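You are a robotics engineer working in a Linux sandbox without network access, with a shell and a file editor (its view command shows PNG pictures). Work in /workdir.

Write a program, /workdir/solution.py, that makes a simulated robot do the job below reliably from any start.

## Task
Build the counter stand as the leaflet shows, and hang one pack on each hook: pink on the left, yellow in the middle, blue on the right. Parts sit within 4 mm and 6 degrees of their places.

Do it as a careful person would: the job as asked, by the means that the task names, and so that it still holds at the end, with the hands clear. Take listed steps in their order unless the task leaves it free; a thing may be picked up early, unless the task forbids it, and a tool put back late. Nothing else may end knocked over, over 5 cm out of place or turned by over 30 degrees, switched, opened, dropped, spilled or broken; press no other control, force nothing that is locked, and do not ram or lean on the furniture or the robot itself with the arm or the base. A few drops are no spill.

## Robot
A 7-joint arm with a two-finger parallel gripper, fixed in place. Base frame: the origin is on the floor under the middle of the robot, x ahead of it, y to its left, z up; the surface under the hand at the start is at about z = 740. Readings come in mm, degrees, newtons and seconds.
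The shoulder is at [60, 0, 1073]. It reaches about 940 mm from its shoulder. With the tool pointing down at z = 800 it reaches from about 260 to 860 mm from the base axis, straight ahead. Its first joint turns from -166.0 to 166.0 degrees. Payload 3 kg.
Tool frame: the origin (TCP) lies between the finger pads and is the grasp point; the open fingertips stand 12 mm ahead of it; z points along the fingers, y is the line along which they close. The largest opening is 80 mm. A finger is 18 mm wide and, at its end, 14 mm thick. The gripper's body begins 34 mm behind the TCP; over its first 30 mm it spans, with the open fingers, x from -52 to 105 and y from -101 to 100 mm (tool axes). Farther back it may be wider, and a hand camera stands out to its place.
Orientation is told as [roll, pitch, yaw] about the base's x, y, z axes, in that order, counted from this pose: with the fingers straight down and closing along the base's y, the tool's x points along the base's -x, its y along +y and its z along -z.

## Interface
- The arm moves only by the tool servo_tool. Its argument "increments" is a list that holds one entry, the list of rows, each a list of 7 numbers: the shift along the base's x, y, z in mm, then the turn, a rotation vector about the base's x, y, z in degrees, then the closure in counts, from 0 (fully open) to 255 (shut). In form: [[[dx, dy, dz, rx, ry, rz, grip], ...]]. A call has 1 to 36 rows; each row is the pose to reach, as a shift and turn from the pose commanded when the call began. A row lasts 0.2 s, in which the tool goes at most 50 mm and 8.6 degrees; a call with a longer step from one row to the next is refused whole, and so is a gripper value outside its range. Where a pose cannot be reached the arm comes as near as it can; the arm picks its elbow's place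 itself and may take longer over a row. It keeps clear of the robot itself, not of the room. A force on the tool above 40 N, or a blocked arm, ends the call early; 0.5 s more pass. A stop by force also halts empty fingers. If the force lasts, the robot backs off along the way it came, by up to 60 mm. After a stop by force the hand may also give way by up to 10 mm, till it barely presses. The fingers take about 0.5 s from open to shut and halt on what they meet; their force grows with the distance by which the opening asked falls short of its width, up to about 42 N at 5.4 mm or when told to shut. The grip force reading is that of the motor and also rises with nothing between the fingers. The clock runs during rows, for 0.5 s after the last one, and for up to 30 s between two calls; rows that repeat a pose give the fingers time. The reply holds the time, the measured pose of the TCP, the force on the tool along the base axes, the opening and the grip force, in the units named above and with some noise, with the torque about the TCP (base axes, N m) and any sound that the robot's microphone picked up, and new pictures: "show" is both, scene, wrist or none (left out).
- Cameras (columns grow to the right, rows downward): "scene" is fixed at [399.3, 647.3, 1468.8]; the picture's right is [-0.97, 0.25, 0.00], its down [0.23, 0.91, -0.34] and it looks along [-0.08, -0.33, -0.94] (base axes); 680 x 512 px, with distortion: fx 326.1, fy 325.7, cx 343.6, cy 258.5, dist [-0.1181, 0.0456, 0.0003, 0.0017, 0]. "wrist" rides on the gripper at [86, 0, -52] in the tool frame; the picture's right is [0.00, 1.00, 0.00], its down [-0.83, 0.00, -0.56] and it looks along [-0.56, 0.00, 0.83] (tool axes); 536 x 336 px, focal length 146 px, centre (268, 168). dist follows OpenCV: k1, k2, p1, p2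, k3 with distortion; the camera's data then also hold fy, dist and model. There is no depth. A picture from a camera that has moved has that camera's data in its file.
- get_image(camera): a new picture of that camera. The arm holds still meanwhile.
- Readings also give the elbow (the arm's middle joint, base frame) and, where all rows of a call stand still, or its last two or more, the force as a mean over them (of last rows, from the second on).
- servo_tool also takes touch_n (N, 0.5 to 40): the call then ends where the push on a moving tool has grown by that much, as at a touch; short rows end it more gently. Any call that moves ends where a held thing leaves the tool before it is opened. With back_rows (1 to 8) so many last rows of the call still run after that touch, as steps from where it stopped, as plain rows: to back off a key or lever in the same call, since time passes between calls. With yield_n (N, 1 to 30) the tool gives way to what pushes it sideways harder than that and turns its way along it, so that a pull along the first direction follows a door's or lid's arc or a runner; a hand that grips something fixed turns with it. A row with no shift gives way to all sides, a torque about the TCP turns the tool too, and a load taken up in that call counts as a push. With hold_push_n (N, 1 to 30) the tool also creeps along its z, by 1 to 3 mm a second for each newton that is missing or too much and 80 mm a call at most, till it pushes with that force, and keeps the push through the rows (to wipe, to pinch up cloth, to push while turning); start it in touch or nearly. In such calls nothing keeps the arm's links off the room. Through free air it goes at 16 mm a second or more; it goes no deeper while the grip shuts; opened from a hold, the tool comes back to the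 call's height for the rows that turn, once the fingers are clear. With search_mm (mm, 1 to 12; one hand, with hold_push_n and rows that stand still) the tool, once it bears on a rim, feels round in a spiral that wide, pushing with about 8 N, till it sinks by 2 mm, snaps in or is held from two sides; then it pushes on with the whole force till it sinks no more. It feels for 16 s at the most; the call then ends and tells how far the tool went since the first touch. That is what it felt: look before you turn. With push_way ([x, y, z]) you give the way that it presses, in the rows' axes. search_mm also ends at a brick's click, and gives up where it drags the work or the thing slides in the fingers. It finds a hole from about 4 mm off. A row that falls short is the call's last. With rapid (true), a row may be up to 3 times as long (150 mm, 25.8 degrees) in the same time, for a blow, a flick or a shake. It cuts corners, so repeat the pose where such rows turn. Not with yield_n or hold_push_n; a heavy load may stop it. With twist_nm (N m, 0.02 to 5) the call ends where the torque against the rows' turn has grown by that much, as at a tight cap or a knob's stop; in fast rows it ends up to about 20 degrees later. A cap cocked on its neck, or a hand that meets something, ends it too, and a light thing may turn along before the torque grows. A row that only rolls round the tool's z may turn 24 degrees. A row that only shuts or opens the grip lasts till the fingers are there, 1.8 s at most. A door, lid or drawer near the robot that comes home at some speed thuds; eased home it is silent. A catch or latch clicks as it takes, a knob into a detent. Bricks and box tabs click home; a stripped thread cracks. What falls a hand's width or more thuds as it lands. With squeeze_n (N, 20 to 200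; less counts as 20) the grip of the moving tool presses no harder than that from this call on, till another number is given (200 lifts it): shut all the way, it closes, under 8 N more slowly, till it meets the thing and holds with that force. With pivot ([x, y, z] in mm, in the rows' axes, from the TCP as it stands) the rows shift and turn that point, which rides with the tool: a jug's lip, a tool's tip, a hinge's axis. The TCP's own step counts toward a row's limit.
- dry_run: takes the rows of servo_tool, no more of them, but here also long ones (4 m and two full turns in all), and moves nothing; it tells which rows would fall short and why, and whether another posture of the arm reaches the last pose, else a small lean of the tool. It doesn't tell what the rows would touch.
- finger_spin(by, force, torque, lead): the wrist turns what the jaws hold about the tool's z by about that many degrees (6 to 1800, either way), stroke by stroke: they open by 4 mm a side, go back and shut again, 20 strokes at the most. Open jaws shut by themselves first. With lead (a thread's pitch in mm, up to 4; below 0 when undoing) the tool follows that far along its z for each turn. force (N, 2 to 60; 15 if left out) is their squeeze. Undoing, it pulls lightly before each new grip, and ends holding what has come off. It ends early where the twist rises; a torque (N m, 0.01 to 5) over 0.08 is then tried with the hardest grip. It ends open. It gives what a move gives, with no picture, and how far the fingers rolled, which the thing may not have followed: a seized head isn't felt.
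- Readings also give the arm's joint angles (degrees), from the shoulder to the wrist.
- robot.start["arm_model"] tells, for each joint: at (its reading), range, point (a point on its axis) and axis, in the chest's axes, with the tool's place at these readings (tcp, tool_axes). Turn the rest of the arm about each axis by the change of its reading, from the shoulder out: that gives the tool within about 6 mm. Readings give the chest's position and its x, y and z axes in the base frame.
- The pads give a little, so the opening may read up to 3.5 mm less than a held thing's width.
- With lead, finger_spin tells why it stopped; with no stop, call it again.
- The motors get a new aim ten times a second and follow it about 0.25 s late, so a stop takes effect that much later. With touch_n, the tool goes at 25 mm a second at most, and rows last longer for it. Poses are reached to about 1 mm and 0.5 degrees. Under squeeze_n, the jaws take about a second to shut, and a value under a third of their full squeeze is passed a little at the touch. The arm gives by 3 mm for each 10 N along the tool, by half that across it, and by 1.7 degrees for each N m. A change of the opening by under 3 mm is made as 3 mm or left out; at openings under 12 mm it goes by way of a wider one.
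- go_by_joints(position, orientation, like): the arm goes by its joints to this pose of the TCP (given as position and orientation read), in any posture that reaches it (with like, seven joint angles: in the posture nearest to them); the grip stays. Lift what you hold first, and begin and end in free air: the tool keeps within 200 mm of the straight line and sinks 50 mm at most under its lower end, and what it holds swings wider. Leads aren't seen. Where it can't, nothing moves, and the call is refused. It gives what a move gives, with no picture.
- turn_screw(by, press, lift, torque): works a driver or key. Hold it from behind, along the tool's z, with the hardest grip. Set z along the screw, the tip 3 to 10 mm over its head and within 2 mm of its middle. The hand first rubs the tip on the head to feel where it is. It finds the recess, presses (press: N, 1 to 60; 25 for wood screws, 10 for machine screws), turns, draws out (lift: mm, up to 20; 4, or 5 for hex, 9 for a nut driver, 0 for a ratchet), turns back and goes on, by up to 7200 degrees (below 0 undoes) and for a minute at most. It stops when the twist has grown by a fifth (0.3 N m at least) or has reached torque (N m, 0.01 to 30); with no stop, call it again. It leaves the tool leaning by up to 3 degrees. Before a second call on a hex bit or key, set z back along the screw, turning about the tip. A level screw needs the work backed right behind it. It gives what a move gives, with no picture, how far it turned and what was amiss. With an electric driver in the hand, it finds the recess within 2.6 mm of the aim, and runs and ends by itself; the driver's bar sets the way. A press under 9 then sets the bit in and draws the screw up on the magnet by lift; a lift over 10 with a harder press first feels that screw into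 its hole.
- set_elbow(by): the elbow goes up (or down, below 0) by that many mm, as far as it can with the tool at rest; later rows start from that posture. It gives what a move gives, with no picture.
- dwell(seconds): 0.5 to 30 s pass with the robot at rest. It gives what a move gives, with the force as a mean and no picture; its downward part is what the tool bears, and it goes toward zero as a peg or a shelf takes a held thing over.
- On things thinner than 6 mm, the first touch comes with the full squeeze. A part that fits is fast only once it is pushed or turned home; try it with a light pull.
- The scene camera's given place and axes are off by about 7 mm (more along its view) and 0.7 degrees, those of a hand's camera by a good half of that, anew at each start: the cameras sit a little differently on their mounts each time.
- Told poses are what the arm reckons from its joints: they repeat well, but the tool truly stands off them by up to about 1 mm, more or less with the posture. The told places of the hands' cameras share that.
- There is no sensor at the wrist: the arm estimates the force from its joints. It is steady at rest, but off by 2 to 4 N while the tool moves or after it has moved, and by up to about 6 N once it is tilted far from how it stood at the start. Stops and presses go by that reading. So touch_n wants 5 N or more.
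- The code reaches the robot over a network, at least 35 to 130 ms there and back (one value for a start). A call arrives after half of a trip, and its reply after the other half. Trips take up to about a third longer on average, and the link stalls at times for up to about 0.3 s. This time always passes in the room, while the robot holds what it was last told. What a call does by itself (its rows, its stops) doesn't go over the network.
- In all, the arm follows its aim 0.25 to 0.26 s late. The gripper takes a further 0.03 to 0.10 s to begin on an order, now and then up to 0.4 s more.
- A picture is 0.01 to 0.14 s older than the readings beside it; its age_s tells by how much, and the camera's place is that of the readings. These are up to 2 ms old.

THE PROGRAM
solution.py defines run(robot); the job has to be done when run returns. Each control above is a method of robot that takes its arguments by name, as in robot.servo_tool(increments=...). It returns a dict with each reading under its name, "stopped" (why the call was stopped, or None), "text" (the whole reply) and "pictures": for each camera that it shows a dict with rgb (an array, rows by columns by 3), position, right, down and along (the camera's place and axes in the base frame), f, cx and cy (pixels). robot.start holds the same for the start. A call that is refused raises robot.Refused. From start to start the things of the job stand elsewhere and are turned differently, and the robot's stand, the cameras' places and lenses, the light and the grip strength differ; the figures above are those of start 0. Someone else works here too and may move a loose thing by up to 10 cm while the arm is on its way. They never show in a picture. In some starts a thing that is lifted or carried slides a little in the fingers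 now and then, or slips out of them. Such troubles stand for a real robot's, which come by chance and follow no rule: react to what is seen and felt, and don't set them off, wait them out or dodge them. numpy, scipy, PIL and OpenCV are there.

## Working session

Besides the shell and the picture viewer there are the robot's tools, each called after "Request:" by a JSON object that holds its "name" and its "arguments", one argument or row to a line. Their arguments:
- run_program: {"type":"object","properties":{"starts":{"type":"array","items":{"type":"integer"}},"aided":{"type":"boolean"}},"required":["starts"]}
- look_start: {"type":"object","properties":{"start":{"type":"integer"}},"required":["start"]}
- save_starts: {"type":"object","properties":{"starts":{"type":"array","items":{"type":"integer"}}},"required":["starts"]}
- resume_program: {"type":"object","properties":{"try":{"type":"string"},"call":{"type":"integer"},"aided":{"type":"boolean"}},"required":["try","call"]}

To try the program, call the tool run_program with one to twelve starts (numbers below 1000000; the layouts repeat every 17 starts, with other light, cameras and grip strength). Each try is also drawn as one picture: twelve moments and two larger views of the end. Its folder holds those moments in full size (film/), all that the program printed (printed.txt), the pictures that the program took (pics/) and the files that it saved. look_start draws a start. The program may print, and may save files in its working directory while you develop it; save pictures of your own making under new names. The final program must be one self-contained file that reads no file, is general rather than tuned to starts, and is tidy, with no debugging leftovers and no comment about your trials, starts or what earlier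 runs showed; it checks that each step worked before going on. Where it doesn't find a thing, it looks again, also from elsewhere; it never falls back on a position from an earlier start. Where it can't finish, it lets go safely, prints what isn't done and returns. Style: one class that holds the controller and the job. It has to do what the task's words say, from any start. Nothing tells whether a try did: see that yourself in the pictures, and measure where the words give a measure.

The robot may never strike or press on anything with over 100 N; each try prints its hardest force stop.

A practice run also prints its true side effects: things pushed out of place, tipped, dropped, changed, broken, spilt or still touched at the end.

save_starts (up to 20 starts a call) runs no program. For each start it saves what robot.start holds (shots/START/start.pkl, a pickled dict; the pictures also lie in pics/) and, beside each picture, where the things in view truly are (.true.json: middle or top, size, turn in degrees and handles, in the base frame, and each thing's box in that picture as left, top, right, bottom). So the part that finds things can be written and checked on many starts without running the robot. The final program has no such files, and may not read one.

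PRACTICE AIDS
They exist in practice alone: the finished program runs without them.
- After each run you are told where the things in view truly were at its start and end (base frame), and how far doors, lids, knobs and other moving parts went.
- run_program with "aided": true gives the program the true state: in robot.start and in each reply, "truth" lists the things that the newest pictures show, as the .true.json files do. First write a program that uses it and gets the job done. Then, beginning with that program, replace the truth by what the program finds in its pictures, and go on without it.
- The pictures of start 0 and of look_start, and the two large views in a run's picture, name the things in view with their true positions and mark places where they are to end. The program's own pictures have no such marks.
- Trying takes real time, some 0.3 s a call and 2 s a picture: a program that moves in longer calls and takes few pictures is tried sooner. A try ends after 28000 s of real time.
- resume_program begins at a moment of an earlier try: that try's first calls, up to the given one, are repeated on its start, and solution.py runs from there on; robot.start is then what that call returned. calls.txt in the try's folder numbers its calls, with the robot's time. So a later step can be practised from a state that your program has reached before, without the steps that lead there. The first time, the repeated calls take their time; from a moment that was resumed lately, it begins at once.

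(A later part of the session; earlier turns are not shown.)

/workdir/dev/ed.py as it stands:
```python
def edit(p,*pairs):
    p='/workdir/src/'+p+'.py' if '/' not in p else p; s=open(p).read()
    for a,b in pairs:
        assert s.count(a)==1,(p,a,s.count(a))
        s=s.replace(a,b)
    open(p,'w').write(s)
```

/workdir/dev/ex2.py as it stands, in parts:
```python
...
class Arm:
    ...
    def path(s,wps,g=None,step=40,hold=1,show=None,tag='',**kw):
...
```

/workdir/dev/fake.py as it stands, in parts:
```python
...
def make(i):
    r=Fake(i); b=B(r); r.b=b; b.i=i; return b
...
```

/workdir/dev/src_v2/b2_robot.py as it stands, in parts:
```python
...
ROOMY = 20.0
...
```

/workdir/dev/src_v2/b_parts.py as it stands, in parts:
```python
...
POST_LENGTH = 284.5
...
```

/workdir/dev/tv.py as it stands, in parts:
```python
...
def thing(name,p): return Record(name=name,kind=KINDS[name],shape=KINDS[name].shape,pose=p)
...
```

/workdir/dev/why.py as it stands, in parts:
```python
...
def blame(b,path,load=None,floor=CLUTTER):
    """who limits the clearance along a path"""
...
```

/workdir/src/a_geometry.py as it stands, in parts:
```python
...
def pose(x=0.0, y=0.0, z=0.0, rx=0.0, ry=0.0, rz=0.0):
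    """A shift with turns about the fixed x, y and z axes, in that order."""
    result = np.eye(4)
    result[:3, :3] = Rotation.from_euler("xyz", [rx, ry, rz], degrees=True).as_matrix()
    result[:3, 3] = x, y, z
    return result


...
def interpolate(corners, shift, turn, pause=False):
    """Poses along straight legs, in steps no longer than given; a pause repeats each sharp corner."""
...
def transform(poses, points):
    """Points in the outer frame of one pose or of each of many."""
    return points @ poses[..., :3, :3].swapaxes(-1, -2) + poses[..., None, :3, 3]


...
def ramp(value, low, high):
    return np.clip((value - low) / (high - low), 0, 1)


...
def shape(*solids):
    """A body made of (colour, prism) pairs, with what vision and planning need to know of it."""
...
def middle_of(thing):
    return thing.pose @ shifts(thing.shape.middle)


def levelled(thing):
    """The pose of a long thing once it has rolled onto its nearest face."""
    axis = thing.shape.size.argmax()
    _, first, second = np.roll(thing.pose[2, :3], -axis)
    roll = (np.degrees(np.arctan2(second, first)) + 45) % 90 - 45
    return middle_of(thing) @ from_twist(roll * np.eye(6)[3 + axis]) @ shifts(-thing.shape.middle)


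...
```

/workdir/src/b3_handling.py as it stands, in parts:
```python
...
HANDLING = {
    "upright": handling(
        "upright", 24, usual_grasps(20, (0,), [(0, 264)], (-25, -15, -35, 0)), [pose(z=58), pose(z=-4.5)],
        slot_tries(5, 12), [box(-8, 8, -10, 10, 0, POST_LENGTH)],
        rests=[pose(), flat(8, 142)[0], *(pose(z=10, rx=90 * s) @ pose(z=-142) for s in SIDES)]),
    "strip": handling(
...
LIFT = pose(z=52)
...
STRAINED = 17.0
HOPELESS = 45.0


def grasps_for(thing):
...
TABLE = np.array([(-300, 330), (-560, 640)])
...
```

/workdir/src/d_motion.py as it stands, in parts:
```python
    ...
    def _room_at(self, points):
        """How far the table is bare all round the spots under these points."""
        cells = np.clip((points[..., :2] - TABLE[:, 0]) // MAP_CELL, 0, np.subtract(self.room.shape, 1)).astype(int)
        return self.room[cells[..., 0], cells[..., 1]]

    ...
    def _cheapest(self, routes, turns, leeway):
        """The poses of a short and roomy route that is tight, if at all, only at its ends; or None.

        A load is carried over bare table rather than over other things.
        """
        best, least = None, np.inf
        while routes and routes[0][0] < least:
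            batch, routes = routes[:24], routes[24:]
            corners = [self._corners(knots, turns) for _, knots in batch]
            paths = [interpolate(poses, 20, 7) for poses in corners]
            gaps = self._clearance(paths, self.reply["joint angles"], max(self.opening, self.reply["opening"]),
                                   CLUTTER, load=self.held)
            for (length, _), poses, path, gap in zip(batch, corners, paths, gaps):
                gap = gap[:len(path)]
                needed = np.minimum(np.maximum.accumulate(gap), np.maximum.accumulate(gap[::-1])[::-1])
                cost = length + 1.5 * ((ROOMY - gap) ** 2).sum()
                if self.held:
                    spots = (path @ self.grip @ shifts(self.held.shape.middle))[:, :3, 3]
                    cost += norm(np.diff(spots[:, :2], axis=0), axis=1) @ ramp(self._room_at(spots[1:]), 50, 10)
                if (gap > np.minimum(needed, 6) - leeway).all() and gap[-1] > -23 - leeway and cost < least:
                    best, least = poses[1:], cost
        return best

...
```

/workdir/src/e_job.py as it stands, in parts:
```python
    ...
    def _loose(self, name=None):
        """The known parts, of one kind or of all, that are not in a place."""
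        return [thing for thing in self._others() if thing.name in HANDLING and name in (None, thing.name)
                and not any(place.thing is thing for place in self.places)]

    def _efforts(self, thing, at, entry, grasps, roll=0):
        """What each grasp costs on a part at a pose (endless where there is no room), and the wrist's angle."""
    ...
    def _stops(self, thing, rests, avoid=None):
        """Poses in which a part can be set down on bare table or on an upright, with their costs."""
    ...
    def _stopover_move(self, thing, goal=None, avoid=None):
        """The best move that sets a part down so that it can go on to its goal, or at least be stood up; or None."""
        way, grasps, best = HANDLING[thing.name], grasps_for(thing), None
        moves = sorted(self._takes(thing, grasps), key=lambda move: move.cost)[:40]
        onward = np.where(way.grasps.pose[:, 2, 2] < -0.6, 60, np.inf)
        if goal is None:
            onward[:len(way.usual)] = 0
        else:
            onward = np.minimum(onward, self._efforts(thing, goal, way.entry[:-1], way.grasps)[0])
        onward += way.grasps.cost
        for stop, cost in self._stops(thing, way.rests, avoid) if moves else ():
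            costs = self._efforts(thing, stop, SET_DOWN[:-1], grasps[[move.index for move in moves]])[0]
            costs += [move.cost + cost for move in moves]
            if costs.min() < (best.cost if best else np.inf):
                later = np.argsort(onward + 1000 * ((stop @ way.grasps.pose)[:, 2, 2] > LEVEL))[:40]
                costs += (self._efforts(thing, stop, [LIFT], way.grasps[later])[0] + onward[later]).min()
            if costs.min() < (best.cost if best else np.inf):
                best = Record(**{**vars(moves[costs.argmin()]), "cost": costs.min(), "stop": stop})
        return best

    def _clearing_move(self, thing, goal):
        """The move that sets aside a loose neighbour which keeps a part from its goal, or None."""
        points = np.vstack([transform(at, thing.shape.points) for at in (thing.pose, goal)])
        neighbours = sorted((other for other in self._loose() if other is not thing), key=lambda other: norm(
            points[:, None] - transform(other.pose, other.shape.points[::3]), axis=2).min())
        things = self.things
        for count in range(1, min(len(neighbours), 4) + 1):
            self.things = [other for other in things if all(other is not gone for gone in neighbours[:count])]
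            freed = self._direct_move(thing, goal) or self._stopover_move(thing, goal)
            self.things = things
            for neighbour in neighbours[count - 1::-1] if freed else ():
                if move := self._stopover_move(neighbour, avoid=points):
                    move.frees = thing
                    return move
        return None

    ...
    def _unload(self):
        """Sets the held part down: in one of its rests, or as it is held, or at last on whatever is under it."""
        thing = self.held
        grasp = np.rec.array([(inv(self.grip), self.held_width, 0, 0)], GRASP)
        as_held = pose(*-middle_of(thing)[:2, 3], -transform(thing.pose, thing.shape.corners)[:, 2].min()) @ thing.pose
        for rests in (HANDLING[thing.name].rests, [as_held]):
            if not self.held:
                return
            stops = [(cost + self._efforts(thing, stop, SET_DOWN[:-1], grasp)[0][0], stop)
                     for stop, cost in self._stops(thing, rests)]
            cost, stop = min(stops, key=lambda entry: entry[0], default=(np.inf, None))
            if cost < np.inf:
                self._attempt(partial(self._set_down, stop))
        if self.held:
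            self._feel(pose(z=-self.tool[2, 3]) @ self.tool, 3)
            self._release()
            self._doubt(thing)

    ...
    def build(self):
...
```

```bash
cd /workdir/dev; for f in mk.py ed.py log.py drop.py mce.py why.py rt.py fake.py ev.sh py; do echo "=== $f"; cat $f; done; ls /tmp/drops_*; ls ../runs | tail -20
```

```text
=== mk.py
"""mk.py [dev]: concatenates the pieces into solution.py"""
import sys,glob
def source():
    order=['a_geometry','b_parts','b2_robot','b3_handling','c_vision','d_motion','e_job']
    return ''.join(open(f'/workdir/src/{n}.py').read() for n in order)
if __name__=='__main__':
    s=source()
    for a in sys.argv[1:]: s+='\n'+open(f'/workdir/dev/{a}.py').read()
    open('/workdir/solution.py','w').write(s); print(len(s.split('\n')),'lines')
=== ed.py
def edit(p,*pairs):
    p='/workdir/src/'+p+'.py' if '/' not in p else p; s=open(p).read()
    for a,b in pairs:
        assert s.count(a)==1,(p,a,s.count(a))
        s=s.replace(a,b)
    open(p,'w').write(s)
=== log.py
# ---- development wrapper
import pickle, time, traceback, warnings
warnings.simplefilter('ignore')
np.set_printoptions(precision=1, suppress=True, linewidth=200)
LOG = []
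MEASURE = True
def show(T): return np.r_[T[:3, 3], Rotation.from_matrix(T[:3, :3]).as_euler('xyz', degrees=True)]
def note(*a):
    LOG.append(' '.join(str(x) for x in a))
USUAL = ('clock', 'position', 'orientation', 'ft_force', 'ft_torque', 'opening', 'finger_force', 'joint angles', 'elbow', 'chest position', 'chest axes', 'mean force', "joints allow a turn about the tool's z of", 'stops so far')
class Tape:
    def __init__(s, robot):
        s.robot, s.start, s.Refused, s.tape, s.b, s.pics = robot, robot.start, robot.Refused, [], None, 0
        s.keep('start', {}, robot.start)
    def keep(s, name, k, r):
        r = dict(r)
        if r.get('pictures'):
            r['pictures'] = {c: dict(p, rgb=cv2.imencode('.png', np.asarray(p['rgb']))[1].tobytes()) for c, p in r['pictures'].items()}
        s.tape.append((name, k, r))
    def __getattr__(s, name):
        def call(**k):
            r = getattr(s.robot, name)(**k); s.keep(name, k, r); n = len(s.tape) - 1
            if name == 'get_image':
                s.truth = r.get('truth', []); note('  #%d photo' % n); return r
            extra = [l[:150] for l in r['text'].split('\n') if l.split(':')[0] not in USUAL]
            T = inv(s.b.frame) @ s.b._tool_in_robot(r) @ DOWN
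            note('  #%d %.0fs' % (n, r['clock']), name if name != 'servo_tool' else ('feel' if 'touch_n' in k else 'move'), show(T), 'F', r['ft_force'], 'op', r['opening'], 'q3 %.0f q4 %.0f q6 %.0f' % tuple(np.array(r['joint angles'])[[2, 3, 5]]), *extra)
            return r
        return call
class Logged(StandBuilder):
    def true(s, thing):
        c = transform(s.frame @ thing.pose, thing.shape.middle[None])[0]
        T = sorted(getattr(s.robot, 'truth', []), key=lambda t: norm(t['centre'] - c))[:1]
        return ' '.join('| truth-est %s tilt %s' % ((t['centre'] - c) @ s.frame[:3, :3], t['tilt']) for t in T if norm(t['centre'] - c) < 60)
    def _survey(s):
        super()._survey()
        note('SURVEY frame', show(s.frame), 'eye', difference(np.eye(4), s.eye))
        for th in s.things[1:]:
            if th.name != 'holder': note('   ', th.name, '%.2f' % th.score, show(th.pose), '' if th.sure else 'UNSURE')
    def _measure(s, thing, views, *a, **k):
        before = thing.pose; r = super()._measure(thing, views, *a, **k)
        note('    fit', thing.name, '%.2f' % s._match(thing, views), show(thing.pose), 'moved', difference(before, thing.pose), s.true(thing)); return r
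    def _gauge(s, view):
        before = s.grip; super()._gauge(view); d = difference(before, s.grip); m = transform(s.grip @ inv(before), np.zeros((1, 3)))[0]
        note('    gauge', s.held.name, '%.2f' % s._match(s.held, [view]), 'slide', m, d[3:], s.true(s.held), 'SLID' if norm(m) > 3.5 else '')
    def _doubt(s, thing):
        note('DOUBT', thing.name, show(thing.pose)); super()._doubt(thing)
    def _find_fallen(s, name, views, *a):
        f = super()._find_fallen(name, views, *a)
        note('    search', name, len(views), *['%.2f %s %s' % (t.score, show(t.pose).round().astype(int).tolist(), s.true(t) if t is f[0] else '') for t in f[:2]]); return f
    def _locate(s, thing):
        note('LOCATE', thing.name, 'from call', len(s.robot.tape)); s.robot.states[len(s.robot.tape)] = snapshot(s)
        n = len(s.things); super()._locate(thing)
        note('FOUND' if len(s.things) == n else 'NOTFOUND', thing.name, '%.2f' % s.things[-1].score, show(s.things[-1].pose))
    def _choose(s, place):
        s.robot.states[len(s.robot.tape)] = snapshot(s); return super()._choose(place)
    def _take(s, o):
        T = o.thing.pose @ pose(rz=o.flip) @ o.grasp.pose
        note('TAKE', o.thing.name, show(o.thing.pose), 'tool', show(T @ DOWN), 'w', o.grasp.width, 'roll', o.roll, 'cost %.1f' % o.cost, 'sink' if o.grasp.sink else '', 'astray' if o.thing.astray else ''); return super()._take(o)
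    def _put(s, place):
        note('PUT', place.name, show(s._goal(place))); return super()._put(place)
    def _set_down(s, stop):
        note('SETDOWN', s.held.name, show(stop)); return super()._set_down(stop)
    def _plan(s, goal):
        c = super()._plan(goal)
        if c is None: note('NOWAY', show(s.tool @ DOWN), show(goal @ DOWN)); s.robot.states['noway%d' % len(s.robot.tape)] = dict(snapshot(s), goal=goal)
        return c
    def _inspect(s):
        super()._inspect(); h = s.places[-1].thing
        if h and s.inspected and MEASURE:
            t = new_thing('header', h.pose); vs = s._look_from(stations((-30, 150, 400, -10, 90), (-60, 0, 400, -10, 0), (-30, -150, 400, -10, -90), (0, 0, 410, 0, 90), (0, 0, 410, 0, -90)))
            keep = s.things; s.things = [x for x in keep if x is not h]; s._fit(t, vs, middle_of(t), (3, 3, 3, 1, 5, 1)); s.things = keep
            note('HEADER middle', show(middle_of(t)), len(vs), '%.2f' % s._match(t, vs))
    def _attempt(s, step):
        ok = super()._attempt(step)
        if not ok: note('MISHAP', s.mishap); s.robot.events.append('#%d %s' % (len(s.robot.tape) - 1, s.mishap))
        return ok
def snapshot(s):
    d = {k: getattr(s, k) for k in ('frame', 'eye', 'mount', 'white', 'table_tint', 'hand_rim', 'opening', 'grip', 'held_width')}
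    index = lambda x: next((k for k, t in enumerate(s.things) if t is x), None)
    return dict(d, room=s.room.astype(np.uint8), things=[(t.name, t.pose.copy(), t.sure, t.astray, next((n for n in HOLDERS if HOLDERS[n] is t.shape), None)) for t in s.things],
                placed=[index(p.thing) for p in s.places], held=index(s.held), snags=list(s.snags))
Builder = Logged
def run(robot):
    tape = Tape(robot); tape.states = {}; tape.events = []; b = Builder(tape); tape.b = b; t = time.time()
    try: b.build()
    except Exception:
        note(traceback.format_exc()); print(traceback.format_exc()[-300:])
        try: tape.get_image(camera='wrist'); tape.get_image(camera='scene')
        except Exception: pass
    note('real %.0f cpu %.0f' % (time.time() - t, time.process_time())); print(LOG[-1], 'calls', len(tape.tape), *tape.events[:8])
    open('log.txt', 'w').write('\n'.join(LOG) + '\n'); pickle.dump(tape.tape, open('tape.pkl', 'wb')); pickle.dump(tape.states, open('states.pkl', 'wb'))
=== drop.py
# ---- development: lets parts fall, to practise finding them again
CHANCE, MOST, KINDS_DROPPED = 0.3, 4, None
class Dropper(Logged):
    dice, drops, due = None, 0, None
    def _take(s, o):
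        if s.dice is None: s.dice = np.random.default_rng(int(np.asarray(s.robot.start['pictures']['scene']['rgb']).sum()) + int(time.time()))
        chance = CHANCE * (0.4 if o.thing.astray else 1) * (1.6 if o.thing.name in ('upright', 'header', 'strip', 'bar') else 0.7)
        s.due = None
        if s.drops < MOST + 2 * (o.thing.name == 'header') and s.dice.random() < chance and (not KINDS_DROPPED or o.thing.name in KINDS_DROPPED):
            s.due = ('lift', s.dice.uniform(0.4, 0.9)) if s.dice.random() < 0.3 else ('way', s.dice.uniform(0.05, 0.95))
        return super()._take(o)
    def _servo(s, poses, **o):
        if s.held and s.due and len(poses) > 4 and (s.due[0] == 'lift') == ('touch_n' in o):
            k = int(len(poses) * s.due[1]); s.due = None; s.drops += 1; held, s.held = s.held, None
            steps = difference(s._tool_in_robot(s.reply), s.frame @ poses[[min(j, k) for j in range(min(k + 1, 34))]])
            wide = round(255 * (1 - min(s.held_width + 8, 80) / 80))
            s.reply = s.robot.servo_tool(increments=[[[*st, wide if j >= len(steps) - 1 else 255] for j, st in enumerate(steps.tolist())] + [[*steps[-1], wide]]])
            note('DROP', held.name, show(s.tool @ s.grip))
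            s.reply = s.robot.servo_tool(increments=[[[0] * 6 + [wide]] * 2])
            s.held = held; return super()._servo(np.array([s.tool] * 3))
        return super()._servo(poses, **o)
Builder = Dropper
=== mce.py
"""mce.py SEED FROM TO [kinds]: the planner on simulated drops"""
from mc import *
def hits(b,tool,opening,things):
    S=hand_solids(opening); pts=np.vstack([transform(tool,np.vstack([s,(s[:,None]+s[None]).reshape(-1,3)/2])) for s in S[:7]])
    return any(((np.abs(transform(inv(o.pose),pts)[:,None]-o.shape.centres)-o.shape.halves).max(2)<-1).any() for o in things)
class M(B):
    def settle(s,t): t.pose=phys.drop(t,[x for x in s.things if x is not t]+CL)
    def _locate(s,t):
        n=len(s._look_at(middle_of(t)[:3,3],150+t.shape.size.max()/6,4)); t.sure=t.astray=True
        if n<2: s.log.append('BLIND')
    def _set_down(s,stop):
        t=s.held; super()._set_down(stop)
        if stop[2,3]<200: s.settle(t)
    def _take(s,o):
        tool=o.thing.pose@pose(rz=o.flip)@o.grasp.pose@pose(rx=o.roll)
        if o.thing.astray and hits(s,tool,opening_for(o.thing,o.grasp.width,o.roll),CL):
            s.snags.append(tool); s._doubt(o.thing); raise RuntimeError('met')
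        super()._take(o)
    def _drag(s,o):
        t=o.thing; s.robot.width=0; s.log.append('DRAG%s'%o.shift[:2].round().astype(int).tolist()); P=t.pose; s._feel=lambda g,stride=5:s._run([g],stride) and stride!=1; super()._drag(o); del s._feel; t.pose=P
        for k in range(10):
            g=separation(t,np.array([t.pose,pose(*o.shift/10,)@t.pose,pose(*o.shift/10+(0,0,2))@t.pose]),[x for x in s.things if x is not t]+CL)
            if g[1:].max()<g[0]-1: s.log.append('stuck%d'%k); break
            t.pose=pose(*o.shift/10)@t.pose; s.settle(t)
    def _choose(s,place):
        m=super()._choose(place)
        if not m.thing.astray and getattr(m,'stop',0) is None:
            m.thing.pose=s._goal(place); place.thing=m.thing; s.reply=s.robot._set(s._posture(HOME[None])[0],HOME); raise Skip()
        return m
    def _measure_posts(s,p): pass
class Skip(Exception): pass
def case(d):
    i,st,P,E=d; b,t=load(i,st); b.__class__=M; t.pose=E; b.robot.width=0.; b.opening=0.; b.reply['opening']=0.; t.sure=False; return b,t
def play(b,t):
    for _ in range(45):
        try: b._attempt(b._advance)
        except Skip: continue
        if not any(x.astray for x in b._loose()) and all(x.sure for x in b.things): return True
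        if b.inspected or ' '.join(b.log).count('can be taken')>=2 or len(b.log)>40: return False
if __name__=='__main__':
    D=pickle.load(open('/tmp/drops_%s.pkl'%sys.argv[1],'rb')); only=[a for a in sys.argv[4:] if not a.isdigit()]; ids=[int(a) for a in sys.argv[4:] if a.isdigit()]
    for k in ids or range(int(sys.argv[2]),min(int(sys.argv[3]),len(D))):
        b,t=case(D[k]); t0=time.time(); m=middle_of(t)[:3,3]; up=int(np.abs(t.pose[2,:3]).argmax()); n=sum(p.thing is not None for p in b.places)
        if only and t.name not in only or t.name=='upright' and m[2]>150: continue
        desc='%d %s#%d L%d %s %s%s%.0f'%(k,t.name,n,D[k][0],m.round().astype(int).tolist(),'-+'[int(t.pose[2,up]>0)],'xyz'[up],np.degrees(np.arccos(min(abs(t.pose[2,up]),1))))
        if m[2]<-20: print('OFF',desc); continue
        ok=play(b,t)
        print('OK ' if ok else 'BAD',(desc+' '+' '.join(b.log)).replace('[there is no free way]','[NFW]').replace(', ',',').replace(' can be taken','')[:170],'%.0fs'%(time.time()-t0),flush=True)
=== why.py
from mce import *
def blame(b,path,load=None,floor=CLUTTER):
    """who limits the clearance along a path"""
    op=max(b.opening,b.reply['opening']); g=b._clearance([path],b.reply['joint angles'],op,floor,load=load)[0]; k=g.argmin(); things=b.things; out=[]
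    q,_,e=b._follow(path[None],np.array([b.reply['joint angles']]))
    for t in things:
        b.things=[t]; x=b._clearance([path],b.reply['joint angles'],op,floor,load=load)[0]
        if x[k]<g[k]+0.5 and e[0,k]>g[k]+0.5: out.append(t.name)
    b.things=things
    return 'start %.0f end %.0f min %.0f at %s ease %.0f q %s %s'%(g[0],g[-1],g[k],show(path[k]@DOWN).round(),e[0,k],q[0,k].round(),out[:3])
def explain(b,goal):
    turns=b._turns(goal); R=b._routes(turns); P=[interpolate(b._corners(k,turns),20,7) for _,k in R]
    G=b._clearance(P,b.reply['joint angles'],max(b.opening,b.reply['opening']),CLUTTER,load=b.held); k=G.min(1).argmax()
    print('NOWAY',show(b.tool@DOWN).round(),show(goal@DOWN).round(),np.round(b.reply['joint angles']),'\n    ',blame(b,P[k],b.held))
class X(M):
    def _easy_move(s,t,goal):
        tk=s._takes(t,grasps_for(t)); d=s._direct_move(t,goal); so=s._stopover_move(t,goal)
        m=super()._easy_move(t,goal)
        print('  ',t.name,show(middle_of(t)).round(),'lift',s._can_shift(t,t.pose,LIFT[:3,3]),'takes',len(tk),'%.0f'%min([99]+[x.cost for x in tk]),'direct',d and '%.0f/%.0f'%(d.strain,d.cost),'stop',so and '%.0f/%.0f'%(so.strain,so.cost),'->',m and m.shift is not None and (m.shift.round(),round(m.strain),round(m.cost)),flush=True)
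        return m
if __name__=='__main__':
    D=pickle.load(open('/tmp/drops_%s.pkl'%sys.argv[1],'rb'))
    for k in map(int,sys.argv[2:]):
        b,t=case(D[k]); b.__class__=X; print(k,show(inv(b.frame)@shifts(b.arm.points[1]))[:3]); print(play(b,t),*b.log)
=== rt.py
from fake import *
class R(B):
    def _go(s,corners,**o):
        if s.held:
            P=[show(c@s.grip@shifts(s.held.shape.middle))[[0,1,2,5]].round().astype(int).tolist() for c in [s.tool,*corners]]
            P=[p for k,p in enumerate(P) if k==0 or p!=P[k-1]]
            print(s.held.name[:3],len(interpolate([s.tool,*corners],30,7.5,True)),' '.join('%d,%d,%d%s'%(*p[:3],'/%d'%p[3] if abs(p[3])>4 else '') for p in P))
        super()._go(corners,**o)
for i in map(int,sys.argv[1:]):
    b=make(i); b.__class__=R; b.build(); print(*b.log)
=== fake.py
"""kinematic stand-in for the robot, vision stubbed"""
import sys,time,pickle,os; sys.path.insert(0,'/workdir/dev')
from lib import survey,SURV
from mk import source
exec(source())
np.set_printoptions(precision=1,suppress=True,linewidth=170)
def show(T): return np.r_[T[:3,3],Rotation.from_matrix(T[:3,:3]).as_euler('xyz',degrees=True)]
class Fake:
    Refused=KeyError
    def __init__(s,i):
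        s.d=survey(i); s.start=s.d['L'][0]; s.r=dict(s.start); s.rows=0; s.calls=0; s.pics=0; s.elb=0; s.maxq3=0
    def _set(s,q,T):
        b=s.b; P=b._chain(q[None])[1][0,3]; R=b.frame@T@DOWN
        s.r=dict(s.r); s.r.update({'joint angles':q.tolist(),'position':R[:3,3].tolist(),'orientation':Rotation.from_matrix(R[:3,:3]).as_euler('xyz',degrees=True).tolist(),'elbow':transform(b.frame,P[None])[0].tolist(),'stopped':None})
        return s.r
    def servo_tool(s,increments,**k):
        b=s.b; rows=np.array(increments[0]); s.rows+=len(rows)+2.5; s.calls+=1
        st=np.diff(np.vstack([np.zeros(7),rows]),axis=0); assert len(rows)<=36 and norm(st[:,:3],axis=1).max()<50,st
        T=inv(b.frame)@moved(b._tool_in_robot(s.r),rows[:,:6]); path=interpolate([b.tool,*T],15,4)
        q,_,f=b._follow(path[None],np.array([s.r['joint angles']]))
        if f.min()<-3: b.log.append('FAULT%s'%q[0,f[0].argmin()].round())
        o=80*(1-rows[-1,6]/255)
        s.maxq3=max(s.maxq3,abs(q[0,:,2]).max())
        if b.held: o=b.held_width
        elif o==0: o=s.width
        s.r['opening']=o
        return s._set(q[0,-1],T[-1])
    def set_elbow(s,by):
        s.elb+=1; s.calls+=1; s.rows+=7; return s._set(s.b._posture(s.b.tool[None])[0],s.b.tool)
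def truth(i):
    th=[]
    def add(n,p):
        th.append(new_thing(n,p))
        if n in HOLDERS: th.append(new_thing('holder',p,body=HOLDERS[n]))
    add('base',np.eye(4))
    for y in (-250,-330): add('upright',pose(65,y,8))
    for k in range(6): add('hook',pose(-10.5,-225-40*k,39.5,ry=-2))
    for x,cs in ((-189,('blue','pink','yellow')),(-131,('yellow','blue','pink'))):
        for k,c in enumerate(cs): add(c,pose(x,-240-80*k,8))
    for n,p in pickle.load(open('/workdir/dev/loose.pkl','rb'))[i]: add(n,p)
    return th
class B(StandBuilder):
    verbose=False
    def _survey(s):
        d=s.robot.d; s.frame=pose(*d['O'],rz=d['yaw']); s.things=truth(s.i); s.log=[]; s._view(s.robot.start)
        bare=np.zeros(s.room.shape,np.uint8); bare[2:-8,6:-6]=1
        for P in [transform(t.pose,t.shape.corners) for t in s.things]+[box(-234,86,225,405,0,8),box(-200,-120,-440,-200,0,8),box(-30,90,-450,-200,0,8)]:
            cv2.fillConvexPoly(bare,cv2.convexHull(((P[:,:2]-TABLE[:,0])//10)[:,::-1].astype(np.int32)),0)
        s.room=10*cv2.distanceTransform(bare,cv2.DIST_L2,3)
        s._look_from(OVERVIEW[1:2])
    def _photo(s): s.robot.pics+=1
    def _measure(s,*a,**k): return True
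    def _match(s,*a): return 1
    def _gauge(s,v): pass
    def _locate(s,t):
        n=len(s._look_at(middle_of(t)[:3,3],150+t.shape.size.max()/6,4)); t.sure=t.astray=True; s.log.append('L%d'%n)
    def _set_down(s,stop):
        t=s.held; s.log.append('->%s'%show(stop)[[0,1,2]].round().astype(int).tolist()); super()._set_down(stop); t.pose=stop
    def _attempt(s,step):
        ok=super()._attempt(step)
        if not ok: s.log.append('[%s]'%s.mishap)
        return ok
    def _take(s,o):
        name=o.thing.name; s.robot.width=o.grasp.width
        T=o.thing.pose@pose(rz=o.flip)@o.grasp.pose
        s.log.append('%s:%.0f'%(name[:2],o.cost)+('(t%.0f%s%s)'%(np.degrees(np.arccos(-T[2,2].clip(-1,1))),'r%d'%o.roll if o.roll else '','s' if o.grasp.sink else '') if o.thing.astray or o.roll or o.grasp.cost>6 else ''))
        super()._take(o)
    def _plan(s,goal):
        c=super()._plan(goal)
        if c is None: s.log.append('NOWAY%s%s'%(show(s.tool@DOWN).round(),show(goal@DOWN).round()) if s.verbose else 'NOWAY'); return c
        g=s._clearance([interpolate([s.tool,*c],8,3)],s.reply['joint angles'],max(s.opening,s.reply['opening']),CLUTTER,load=s.held)[0]
        if g.min()<min(g[0],g[-1],8)-1.5: s.log.append('!%.0f'%g.min())
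        return c
def make(i):
    r=Fake(i); b=B(r); r.b=b; b.i=i; return b
if __name__=='__main__':
    for i in [int(a) for a in sys.argv[1:]] or SURV:
        b=make(i); r=b.robot; b.verbose=len(sys.argv)==2; t=time.time(); b.build()
        print(i,' '.join(b.log),'| rows %.0fs calls %d pics %d elbow %d q3 %.0f cpu %.0f'%(r.rows*.2,r.calls,r.pics,r.elb,r.maxq3,time.time()-t))
=== ev.sh
#!/bin/bash
# ev.sh RUN START : the events of a run, without the plain takes and puts
grep -v '^  #\|^    fit\|^    gauge\|^    [a-z]* 0\.\|^SURVEY\|^DOUBT\|^PUT' /workdir/runs/$(printf %03d $1)_start$2/log.txt | grep -v '^TAKE.*[0-9]  *$' | sed 's/  */ /g; s/, /,/g; s/\.[0-9] / /g; s/\.[0-9]\]/]/g; s/\. / /g; s/\.\]/]/g; s/\[ /[/g; s/ \]/]/g; s/-0\b/0/g; s/\(w [0-9]*\)\.[0-9]*/\1/; s/truth-est/err/; s/ from call / #/' | cut -c1-${3:-130}
=== py
#!/bin/bash
# runs a script from stdin with the dev modules importable
cd /workdir/dev; OMP_NUM_THREADS=1 exec python3 - "$@"
/tmp/drops_1.pkl
/tmp/drops_2.pkl
015_start14
015_start2
015_start5
015_start6
015_start7
015_start8
015_start9
016_start0
016_start1
016_start10
016_start11
016_start12
016_start15
016_start16
016_start2
016_start3
016_start4
016_start5
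016_start7
017_start0
```

```bash
cd /workdir/dev; OMP_NUM_THREADS=1 python3 rt.py 0 | cut -c1-220; OMP_NUM_THREADS=1 python3 why.py 2 135 137 29 2>&1 | cut -c1-200 | head -60
```

```text
upr 17 59,-250,202 59,-250,215 21,-53,215 -6,140,215
upr 10 59,-330,202 59,-330,215 -6,-140,215
str 26 -62,339,78/98 -62,339,88/98 -135,339,113/98 -142,163,113/49 -165,0,113 -99,0,84 -99,0,74
bar 35 -75,235,72/90 -75,235,82/90 -165,235,326/90 -165,119,326/45 -165,3,326 -37,3,156 -37,3,146
hoo 26 -37,-305,91 -37,-305,345 -41,-85,345 -41,-85,165
hoo 34 -37,-345,91 -37,-345,161 -192,-345,165 -192,85,165 -41,85,165
hoo 27 -37,-265,91 -37,-265,345 -41,0,345 -41,0,165
blu 21 -131,-320,106 -131,-320,116 -165,-320,176 -165,-85,176 -88,-85,112 -88,-85,102
pin 30 -131,-400,106 -131,-400,116 -165,-400,176 -165,85,176 -127,85,144 -88,85,112 -88,85,102
yel 21 -131,-240,106 -131,-240,116 -165,-240,176 -165,0,176 -88,0,112 -88,0,102
bar 29 -69,286,72/90 -69,286,338/90 -59,192,338/61 -48,97,338/31 -37,3,338 -37,3,268
hoo 28 -37,-425,91 -37,-425,101 -37,-425,357 -41,-85,357 -41,-85,297 -41,-85,287
hoo 33 -37,-385,91 -37,-385,161 -37,-385,259 -38,-385,357 -41,85,357 -41,85,287
hoo 23 -37,-225,91 -37,-225,357 -41,0,357 -41,0,287
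blu 17 -189,-240,106 -189,-240,176 -165,-240,224 -165,-85,224 -88,-85,224
pin 25 -189,-320,106 -189,-320,176 -177,-320,200 -165,-320,224 -165,85,224 -88,85,224
yel 25 -189,-400,106 -189,-400,116 -177,-400,170 -165,-400,224 -165,0,224 -88,0,224
hea 25 -76,386,91/90 -76,386,355/90 -37,193,355/45 1,0,355
The stand is built and the packs hang on their hooks.
up:0 up:0 st:3 ba:1 ho:2 ho:2 ho:1 bl:9 pi:9 ye:9 ba:7(t0r-11) ho:1 ho:1 ho:4 bl:9 pi:9 ye:9 he:0
135 [-547.2    8.   333.1]
   hook [ -75. -219.    7. -180.  -28.  -81.] lift True takes 0 99 direct None stop None -> (array([-10., -17.,   0.]), 20, 2)
   hook [ -85. -236.    6. -180.  -30.  -81.] lift True takes 0 99 direct None stop None -> (array([-65., 113.,   0.]), 16, 4)
   hook [ -98. -213.    6. -180.  -30.  -81.] lift True takes 0 99 direct None stop None -> (array([-65., 113.,   0.]), 15, 7)
   hook [ -98. -213.    6. -180.  -30.  -81.] lift True takes 0 99 direct None stop None -> (array([-17.,  10.,   0.]), 18, 5)
   hook [-111. -206.    6. -180.  -30.  -81.] lift True takes 0 99 direct None stop None -> None
   hook [-111. -206.    6. -180.  -30.  -81.] lift True takes 0 99 direct None stop None -> None
   hook [ -71. -276.    6. -180.  -30.  -81.] lift True takes 2 16 direct None stop None -> None
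   hook [ -71. -276.    6. -180.  -30.  -81.] lift True takes 8 10 direct None stop None -> None
   hook [ -71. -276.    6. -180.  -30.  -81.] lift True takes 8 10 direct None stop None -> None
   hook [ -71. -276.    6. -180.  -30.  -81.] lift True takes 8 10 direct None stop None -> None
   hook [ -71. -276.    6. -180.  -30.  -81.] lift True takes 8 10 direct None stop None -> None
   hook [ -71. -276.    6. -180.  -30.  -81.] lift True takes 8 10 direct None stop None -> None
   hook [ -71. -276.    6. -180.  -30.  -81.] lift True takes 8 10 direct None stop None -> None
   hook [ -71. -276.    6. -180.  -30.  -81.] lift True takes 8 10 direct None stop None -> None
   hook [ -71. -276.    6. -180.  -30.  -81.] lift True takes 8 10 direct None stop None -> None
   hook [ -71. -276.    6. -180.  -30.  -81.] lift True takes 8 10 direct None stop None -> None
   hook [ -71. -276.    6. -180.  -30.  -81.] lift True takes 8 10 direct None stop None -> None
   hook [ -71. -276.    6. -180.  -30.  -81.] lift True takes 8 10 direct None stop None -> None
   hook [ -71. -276.    6. -180.  -30.  -81.] lift True takes 8 10 direct None stop None -> None
   hook [ -71. -276.    6. -180.  -30.  -81.] lift True takes 8 10 direct None stop None -> None
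   hook [ -71. -276.    6. -180.  -30.  -81.] lift True takes 8 10 direct None stop None -> None
False DRAG[-10, -17] DRAG[-65, 113] stuck2 DRAG[-65, 113] stuck0 DRAG[-17, 10] stuck7 DRAG[40, -69] bl:6 ->[32, -122, 306] bl:6(t90) ->[32, -122, 306] bl:6(t90) ->[32, -122, 306] bl:6(t90) ->[32, -122
137 [-547.2    8.   333.1]
   hook [ -22. -195.    7.   90.   -5.   36.] lift True takes 0 99 direct None stop None -> None
   hook [ -21. -197.    7.   90.   -5.   36.] lift True takes 0 99 direct None stop None -> None
   hook [ -21. -197.    7.   90.   -5.   36.] lift True takes 0 99 direct None stop None -> None
   hook [ -21. -197.    7.   90.   -5.   36.] lift True takes 0 99 direct None stop None -> None
   hook [ -21. -197.    7.   90.   -5.   36.] lift True takes 0 99 direct None stop None -> None
   hook [ -21. -197.    7.   90.   -5.   36.] lift True takes 0 99 direct None stop None -> None
   hook [ -21. -197.    7.   90.   -5.   36.] lift True takes 0 99 direct None stop None -> None
   hook [ -21. -197.    7.   90.   -5.   36.] lift True takes 0 99 direct None stop None -> None
   hook [ -21. -197.    7.   90.   -5.   36.] lift True takes 0 99 direct None stop None -> None
   hook [ -21. -197.    7.   90.   -5.   36.] lift True takes 0 99 direct None stop None -> None
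   hook [ -21. -197.    7.   90.   -5.   36.] lift True takes 0 99 direct None stop None -> None
   hook [ -21. -197.    7.   90.   -5.   36.] lift True takes 0 99 direct None stop None -> None
   hook [ -21. -197.    7.   90.   -5.   36.] lift True takes 0 99 direct None stop None -> None
   hook [ -21. -197.    7.   90.   -5.   36.] lift True takes 0 99 direct None stop None -> None
   hook [ -21. -197.    7.   90.   -5.   36.] lift True takes 0 99 direct None stop None -> None
   hook [ -21. -197.    7.   90.   -5.   36.] lift True takes 0 99 direct None stop None -> None
False DRAG[10, -17] !5 stuck1 DRAG[10, -17] stuck0 DRAG[10, -17] stuck0 DRAG[10, -17] stuck0 DRAG[10, -17] stuck0 DRAG[10, -17] stuck0 DRAG[10, -17] stuck0 DRAG[10, -17] stuck0 DRAG[10, -17] stuck0 DR
29 [-530.  150.  333.]
   blue [ -75. -279.    7. -180.  -87.  -72.] lift True takes 0 99 direct None stop None -> (array([ 10., -17.,   0.]), 25, 0)
   blue [ -71. -293.    7.  177.  -90.  -74.] lift True takes 0 99 direct None stop None -> None
   blue [ -71. -373.    7. -180.  -90.  -77.] lift True takes 0 99 direct None stop None -> None
   blue [ -71. -418.    7. -176.  -90.  -81.] lift True takes 0 99 direct None stop None -> None
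   blue [ -77. -437.    7.  177.  -90.  -78.] lift True takes 0 99 direct None stop None -> (array([ 17., -10.,   0.]), 8, 18)
   blue [ -61. -449.    8.  101.  -87.    1.] lift True takes 4 9 direct 9/9 stop 9/21 -> False
True DRAG[10, -17] DRAG[0, -80] DRAG[0, -45] DRAG[-10, -17] DRAG[17, -10] bl:9(t0s)
```

```bash
cd /workdir/dev; ./py <<'E'
from ed import edit
edit('a_geometry',('''def levelled(thing):''','''def grounded(thing):
    """A thing's pose when it is shifted, without a turn, onto the table at the origin."""
    return pose(*-middle_of(thing)[:2, 3], -transform(thing.pose, thing.shape.corners)[:, 2].min()) @ thing.pose


def levelled(thing):'''))
edit('e_job',('''        as_held = pose(*-middle_of(thing)[:2, 3], -transform(thing.pose, thing.shape.corners)[:, 2].min()) @ thing.pose
        for rests in (HANDLING[thing.name].rests, [as_held]):''','''        for rests in (HANDLING[thing.name].rests, [grounded(thing)]):'''),
('''        for stop, cost in self._stops(thing, way.rests, avoid) if moves else ():''',
'''        rests = [*way.rests, grounded(thing)] if thing.astray else way.rests
        for stop, cost in self._stops(thing, rests, avoid) if moves else ():'''),
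('''                costs += (self._efforts(thing, stop, [LIFT], way.grasps[later])[0] + onward[later]).min()
''','''                costs += min(*self._efforts(thing, stop, [LIFT], way.grasps[later])[0] + onward[later], DEAD_END)
'''),
('''        neighbours = sorted((other for other in self._loose() if other is not thing), key=lambda other: norm(
            points[:, None] - transform(other.pose, other.shape.points[::3]), axis=2).min())
''','''        neighbours = [other for other in self._loose() if other is not thing and other.pose[2, 3] < POST_LENGTH]
        neighbours.sort(key=lambda other: cKDTree(points).query(transform(other.pose, other.shape.points))[0].min())
'''))
edit('b3_handling',('HOPELESS = 45.0\n','HOPELESS = 45.0\nDEAD_END = 200.0\n'))
edit('d_motion',('''                    cost += norm(np.diff(spots[:, :2], axis=0), axis=1) @ ramp(self._room_at(spots[1:]), 50, 10)
''','''                    risks = (0.5 + ramp(self._room_at(spots), 50, 10)) * spots[:, 2] / 100
                    cost += norm(np.diff(spots, axis=0), axis=1) @ risks[1:]
'''),('A load is carried over bare table rather than over other things.','A load is carried low, and over bare table rather than over other things.'))
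E
time OMP_NUM_THREADS=1 python3 rt.py 0 6 | cut -c1-220
```

```text
upr 17 59,-250,202 59,-250,212 59,-250,215 21,-53,215 -6,140,215
upr 10 59,-330,202 59,-330,212 59,-330,215 -6,-140,215
str 25 -62,339,78/98 -135,339,78/98 -142,163,78/49 -165,0,78 -99,0,78 -99,0,74
bar 26 -75,235,72/90 -75,235,82/90 -165,235,146/90 -165,119,146/45 -165,3,146 -37,3,146
hoo 27 -37,-305,91 -37,-305,101 -191,-305,200 -192,-85,200 -41,-85,175 -41,-85,165
hoo 34 -37,-345,91 -37,-345,161 -191,-345,165 -192,85,165 -41,85,165
hoo 28 -37,-265,91 -37,-265,161 -192,-265,165 -192,0,165 -41,0,165
blu 19 -131,-320,106 -131,-320,116 -165,-320,140 -165,-85,140 -88,-85,112 -88,-85,102
pin 30 -131,-400,106 -131,-400,116 -165,-400,176 -165,85,176 -127,85,144 -88,85,112 -88,85,102
yel 19 -131,-240,106 -131,-240,116 -165,-240,140 -165,0,140 -88,0,112 -88,0,102
bar 34 -69,286,72/90 -69,286,82/90 -165,286,303/90 -165,192,303/61 -165,97,303/31 -165,3,303 -37,3,278 -37,3,268
hoo 33 -37,-425,91 -37,-425,101 -246,-425,287 -247,-85,287 -41,-85,287
hoo 32 -37,-385,91 -37,-385,101 -141,-385,287 -141,85,287 -91,85,287 -41,85,287
hoo 24 -37,-225,91 -37,-225,101 -141,-225,287 -141,0,287 -41,0,287
blu 17 -189,-240,106 -189,-240,176 -165,-240,224 -165,-85,224 -88,-85,224
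pin 25 -189,-320,106 -189,-320,176 -177,-320,200 -165,-320,224 -165,85,224 -88,85,224
yel 25 -189,-400,106 -189,-400,116 -177,-400,170 -165,-400,224 -165,0,224 -88,0,224
hea 25 -76,386,91/90 -76,386,355/90 -37,193,355/45 1,0,355
The stand is built and the packs hang on their hooks.
up:0 up:0 st:3 ba:1 !5 ho:2 ho:2 ho:1 bl:9 pi:9 ye:9 ba:7(t0r-11) ho:1 ho:1 ho:4 bl:9 pi:9 ye:9 he:0
upr 17 59,-250,202 59,-250,212 59,-250,215 22,-58,215 -6,140,215
upr 10 59,-330,202 59,-330,212 59,-330,215 -6,-140,215
str 22 -82,317,78/90 -135,317,78/90 -144,152,77/45 -165,0,78 -99,0,78 -99,0,74
bar 35 -76,252,71/89 -76,252,81/89 -165,252,326/89 -165,128,326/44 -165,3,326 -37,3,156 -37,3,146
hoo 27 -37,-305,91 -37,-305,161 -192,-305,165 -192,-85,165 -41,-85,165
hoo 34 -37,-345,91 -37,-345,161 -192,-345,165 -192,85,165 -41,85,165
hoo 32 -37,-385,91 -37,-385,161 -192,-385,165 -192,0,165 -41,0,165
blu 19 -131,-320,106 -131,-320,116 -165,-320,140 -165,-85,140 -88,-85,112 -88,-85,102
pin 31 -131,-400,106 -131,-400,116 -147,-399,146 -165,-400,176 -165,85,176 -88,85,112 -88,85,102
yel 19 -131,-240,106 -131,-240,116 -165,-240,140 -165,0,140 -88,0,112 -88,0,102
bar 34 -80,490,63/90 -80,490,73/90 -187,490,268/90 -165,3,268 -37,3,268
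hoo 33 -37,-425,91 -37,-425,101 -246,-425,287 -247,-85,287 -41,-85,287
hoo 28 -37,-265,91 -37,-265,101 -141,-265,287 -141,85,287 -41,85,287
hoo 24 -37,-225,91 -37,-225,101 -141,-225,287 -141,0,287 -41,0,287
blu 17 -189,-240,106 -189,-240,176 -165,-240,224 -165,-85,224 -88,-85,224
pin 25 -189,-320,106 -189,-320,116 -177,-319,170 -165,-320,224 -165,85,224 -88,85,224
yel 26 -189,-400,106 -189,-400,116 -165,-400,224 -165,0,224 -126,1,224 -88,0,224
hea 31 -82,369,94/90 -82,369,164/90 -82,368,259/44 -83,369,355 1,0,355
The stand is built and the packs hang on their hooks.
up:0 up:0 st:4(t1r-6) ba:0 ho:2 ho:2 ho:0 bl:9 pi:9 ye:9 ba:2 ho:1 ho:2 ho:4 bl:9 pi:9 ye:9 he:0
real	1m0.296s
user	0m59.159s
sys	0m1.032s
```

```bash
cd /workdir/dev; ./py <<'E'
from ed import edit
edit('d_motion',('''                    risks = (0.5 + ramp(self._room_at(spots), 50, 10)) * spots[:, 2] / 100
                    cost += norm(np.diff(spots, axis=0), axis=1) @ risks[1:]
''','''                    risks = 0.5 + ramp(self._room_at(spots), 50, 10) + 3 * ramp(spots[:, 0] - TABLE[0, 0], 110, 40)
                    cost += norm(np.diff(spots, axis=0), axis=1) @ (risks * spots[:, 2])[1:] / 160
'''),('A load is carried low, and over bare table rather than over other things.','A load is carried low, away from the edge, and over bare table rather than over other things.'))
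E
(OMP_NUM_THREADS=1 python3 fake.py 0 1 2 3 4 5 6 7 8 > /tmp/f1.txt 2>&1 &  OMP_NUM_THREADS=1 python3 fake.py 9 10 11 12 13 14 15 16 > /tmp/f2.txt 2>&1; wait); cat /tmp/f1.txt /tmp/f2.txt | grep -v '^The stand' | cut -c1-260
```

```text
0 up:0 up:0 st:3 ba:1 !5 ho:2 ho:2 ho:1 bl:9 pi:9 ye:9 ba:7(t0r-11) ho:1 ho:1 ho:4 bl:9 pi:9 ye:9 he:0 | rows 524s calls 234 pics 61 elbow 9 q3 44 cpu 31
1 up:0 up:0 st:12(t1r-17) ba:1 ho:2 ho:2 ho:1 bl:9 pi:9 ye:9 ba:6(t2r11) !6 ho:1 ho:1 ho:4 bl:9 pi:9 ye:9 he:0 | rows 535s calls 235 pics 61 elbow 9 q3 51 cpu 32
2 up:0 up:0 st:4 ba:0 ho:2 ho:2 ho:1 bl:9 pi:9 ye:9 ba:9 ho:1 ho:1 ho:4 bl:9 !6 pi:9 ye:9 he:0 | rows 544s calls 235 pics 58 elbow 9 q3 63 cpu 33
3 up:0 up:0 st:3 ba:0 ho:2 ho:2 ho:1 bl:9 pi:9 ye:9 ba:5(t2r-6) ho:1 ho:1 ho:4 bl:9 pi:9 ye:9 he:0 | rows 538s calls 235 pics 61 elbow 7 q3 40 cpu 30
4 up:0 up:0 st:2 ba:0 ho:4 ho:2 ho:0 bl:9 pi:9 ye:9 ba:7(t2r11) ho:1 ho:2 ho:4 bl:9 pi:9 ye:9 he:0 | rows 541s calls 237 pics 61 elbow 9 q3 36 cpu 29
5 up:0 up:0 st:3 ba:0 !5 ho:4 ho:2 ho:1 bl:9 pi:9 ye:9 ba:0 ho:1 ho:1 ho:4 bl:9 pi:9 ye:9 he:0 | rows 513s calls 229 pics 61 elbow 6 q3 43 cpu 24
6 up:0 up:0 st:4(t1r-6) ba:0 ho:2 ho:2 ho:0 bl:9 pi:9 ye:9 ba:2 ho:1 ho:2 ho:4 bl:9 pi:9 ye:9 he:0 | rows 537s calls 233 pics 61 elbow 5 q3 44 cpu 24
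7 up:0 up:0 st:4 ba:1 !5 ho:2 ho:2 ho:1 bl:9 pi:9 ye:9 ba:7(t1r-11) ho:1 ho:1 ho:4 bl:8 pi:9 ye:9 he:0 | rows 526s calls 233 pics 62 elbow 7 q3 43 cpu 24
8 up:0 up:0 st:0 ba:0 ho:2 ho:2 ho:1 bl:9 pi:9 ye:9 ba:10(t1r-11) ho:1 ho:1 ho:4 bl:9 pi:9 ye:9 he:0 | rows 527s calls 231 pics 61 elbow 5 q3 45 cpu 26
9 up:0 up:0 st:3 ba:3 ho:2 ho:4 ho:0 bl:9 pi:9 ye:9 ba:2 ho:1 ho:3 ho:1 bl:8 pi:9 ye:9 he:0 | rows 547s calls 243 pics 62 elbow 14 q3 51 cpu 29
10 up:0 up:0 st:4 ba:2 ho:2 ho:2 ho:1 bl:9 pi:9 ye:9 ba:2 ho:1 ho:1 ho:4 bl:9 pi:9 ye:9 he:0 | rows 520s calls 230 pics 61 elbow 4 q3 41 cpu 30
Traceback (most recent call last):
  File "/workdir/dev/fake.py", line 78, in <module>
    b=make(i); r=b.robot; b.verbose=len(sys.argv)==2; t=time.time(); b.build()
  File "/workdir/dev/fake.py", line 75, in make
    r=Fake(i); b=B(r); r.b=b; b.i=i; return b
  File "/workdir/dev/fake.py", line 11, in __init__
    s.d=survey(i); s.start=s.d['L'][0]; s.r=dict(s.start); s.rows=0; s.calls=0; s.pics=0; s.elb=0; s.maxq3=0
        ~~~~~~^^^
  File "/workdir/dev/lib.py", line 56, in survey
    return pickle.load(open(glob.glob(f'/workdir/runs/*_start{i}/survey.pkl')[0],'rb'))
                            ~~~~~~~~~~~~~~~~~~~~~~~~~~~~~~~~~~~~~~~~~~~~~~~~~^^^
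IndexError: list index out of range
```

```bash
cd /workdir/dev; ./py <<'E'
from ed import edit
edit('d_motion',('cost = length + 1.5 * ((ROOMY - gap) ** 2).sum()','cost = length + 3 * ((ROOMY - gap) ** 2).sum()'))
E
cat > /tmp/t.py <<'E'
import sys; sys.path.insert(0,'/workdir/dev')
from why import *
class R(B):
    def _plan(s,goal):
        c=super()._plan(goal)
        if s.log[-1:] and s.log[-1][0]=='!': print(s.log[-2:],blame(s,interpolate([s.tool,*c],8,3),s.held)); s.log.append('.')
        return c
for i in map(int,sys.argv[1:]):
    b=make(i); b.__class__=R; b.build(); print(i,*b.log)
E
(OMP_NUM_THREADS=1 python3 /tmp/t.py 0 1 2 5 7 > /tmp/f1.txt 2>&1 &  OMP_NUM_THREADS=1 python3 /tmp/t.py 12 13 14 15 16 > /tmp/f2.txt 2>&1; wait); cat /tmp/f1.txt /tmp/f2.txt | grep -v '^The stand' | cut -c1-260
```

```text
['ba:1', '!5'] start 18 end 12 min 5 at [-165.  189.  150.    1.   -0.  -18.] ease 21 q [ 56.   5.  11. 144.  -1.  31.  41.] ['upright']
0 up:0 up:0 st:3 ba:1 !5 . ho:2 ho:2 ho:1 bl:9 pi:9 ye:9 ba:7(t0r-11) ho:1 ho:1 ho:4 bl:9 pi:9 ye:9 he:0
1 up:0 up:0 st:12(t1r-17) ba:1 ho:2 ho:2 ho:1 bl:9 pi:9 ye:9 ba:6(t2r11) ho:1 ho:1 ho:4 bl:9 pi:9 ye:9 he:0
2 up:0 up:0 st:4 ba:0 ho:2 ho:2 ho:1 bl:9 pi:9 ye:9 ba:9 ho:1 ho:1 ho:4 bl:9 pi:9 ye:9 he:0
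['ba:0', '!5'] start 18 end 12 min 5 at [-165.  188.  150.    2.    1.  -18.] ease 24 q [ 62.   8.  10. 140.   0.  32.  45.] ['upright']
5 up:0 up:0 st:3 ba:0 !5 . ho:4 ho:2 ho:1 bl:9 pi:9 ye:9 ba:0 ho:1 ho:1 ho:4 bl:9 pi:9 ye:9 he:0
['ba:1', '!5'] start 19 end 12 min 5 at [-165.  188.  150.    1.    0.  -18.] ease 25 q [ 63.   9.  -3. 138.   2.  33.  31.] ['upright']
7 up:0 up:0 st:4 ba:1 !5 . ho:2 ho:2 ho:1 bl:9 pi:9 ye:9 ba:7(t1r-11) ho:1 ho:1 ho:4 bl:8 pi:9 ye:9 he:0
['ho:6', '!2'] start 5 end 20 min 2 at [ -29. -225.  131.    2.   30.  -89.] ease 24 q [ 7. 51.  5. 70. 22. 76. 46.] ['bar']
12 ba:11 ->[-210, 10, 0] L4 up:0 up:0 st:4 ba:2(t0) ho:2 ho:4 ho:0 bl:9 pi:9 ye:9 ba:7(t1r11) ho:1 ho:6 !2 . ho:2 bl:8 pi:9 ye:9 he:0
13 ba:7 ->[-210, 10, 0] L4 up:0 up:0 st:3(t0r-6) ba:4(t12) ho:2 ho:2 ho:1 bl:9 pi:9 ye:9 ba:0 ho:1 ho:1 ho:4 bl:9 pi:9 ye:9 he:0
14 up:0 up:0 L4 L4 L4 L4 L4 he:13 ->[150, -20, 0] L4 L4 st:0(t0) ba:1 ho:2 ho:2 ho:1 bl:9 pi:9 ye:9 ba:4 ho:1 ho:1 ho:4 bl:9 pi:9 ye:9 he:1(t0)
['ba:0', '!5'] start 18 end 12 min 5 at [-165.  191.  150.   -1.   -0.  163.] ease 24 q [  58.    8.   -3.  140.    3.   32. -156.] ['upright']
['ho:6', '!2'] start 5 end 20 min 2 at [ -29. -225.  131.    2.   30.  -89.] ease 24 q [ 7. 51.  5. 70. 22. 76. 46.] ['bar']
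15 up:0 up:0 st:3 ba:0 !5 . ho:2 ho:4 ho:0 bl:9 pi:9 ye:9 ba:2 ho:1 ho:6 !2 . ho:2 bl:8 pi:9 ye:9 he:0
16 ba:7 ->[-210, 10, 0] L4 up:0 up:0 st:12(t1r-17) ba:4(t12) ho:2 ho:2 ho:1 bl:9 pi:9 ye:9 ba:0 ho:1 ho:1 ho:4 bl:9 pi:9 ye:9 he:0
```

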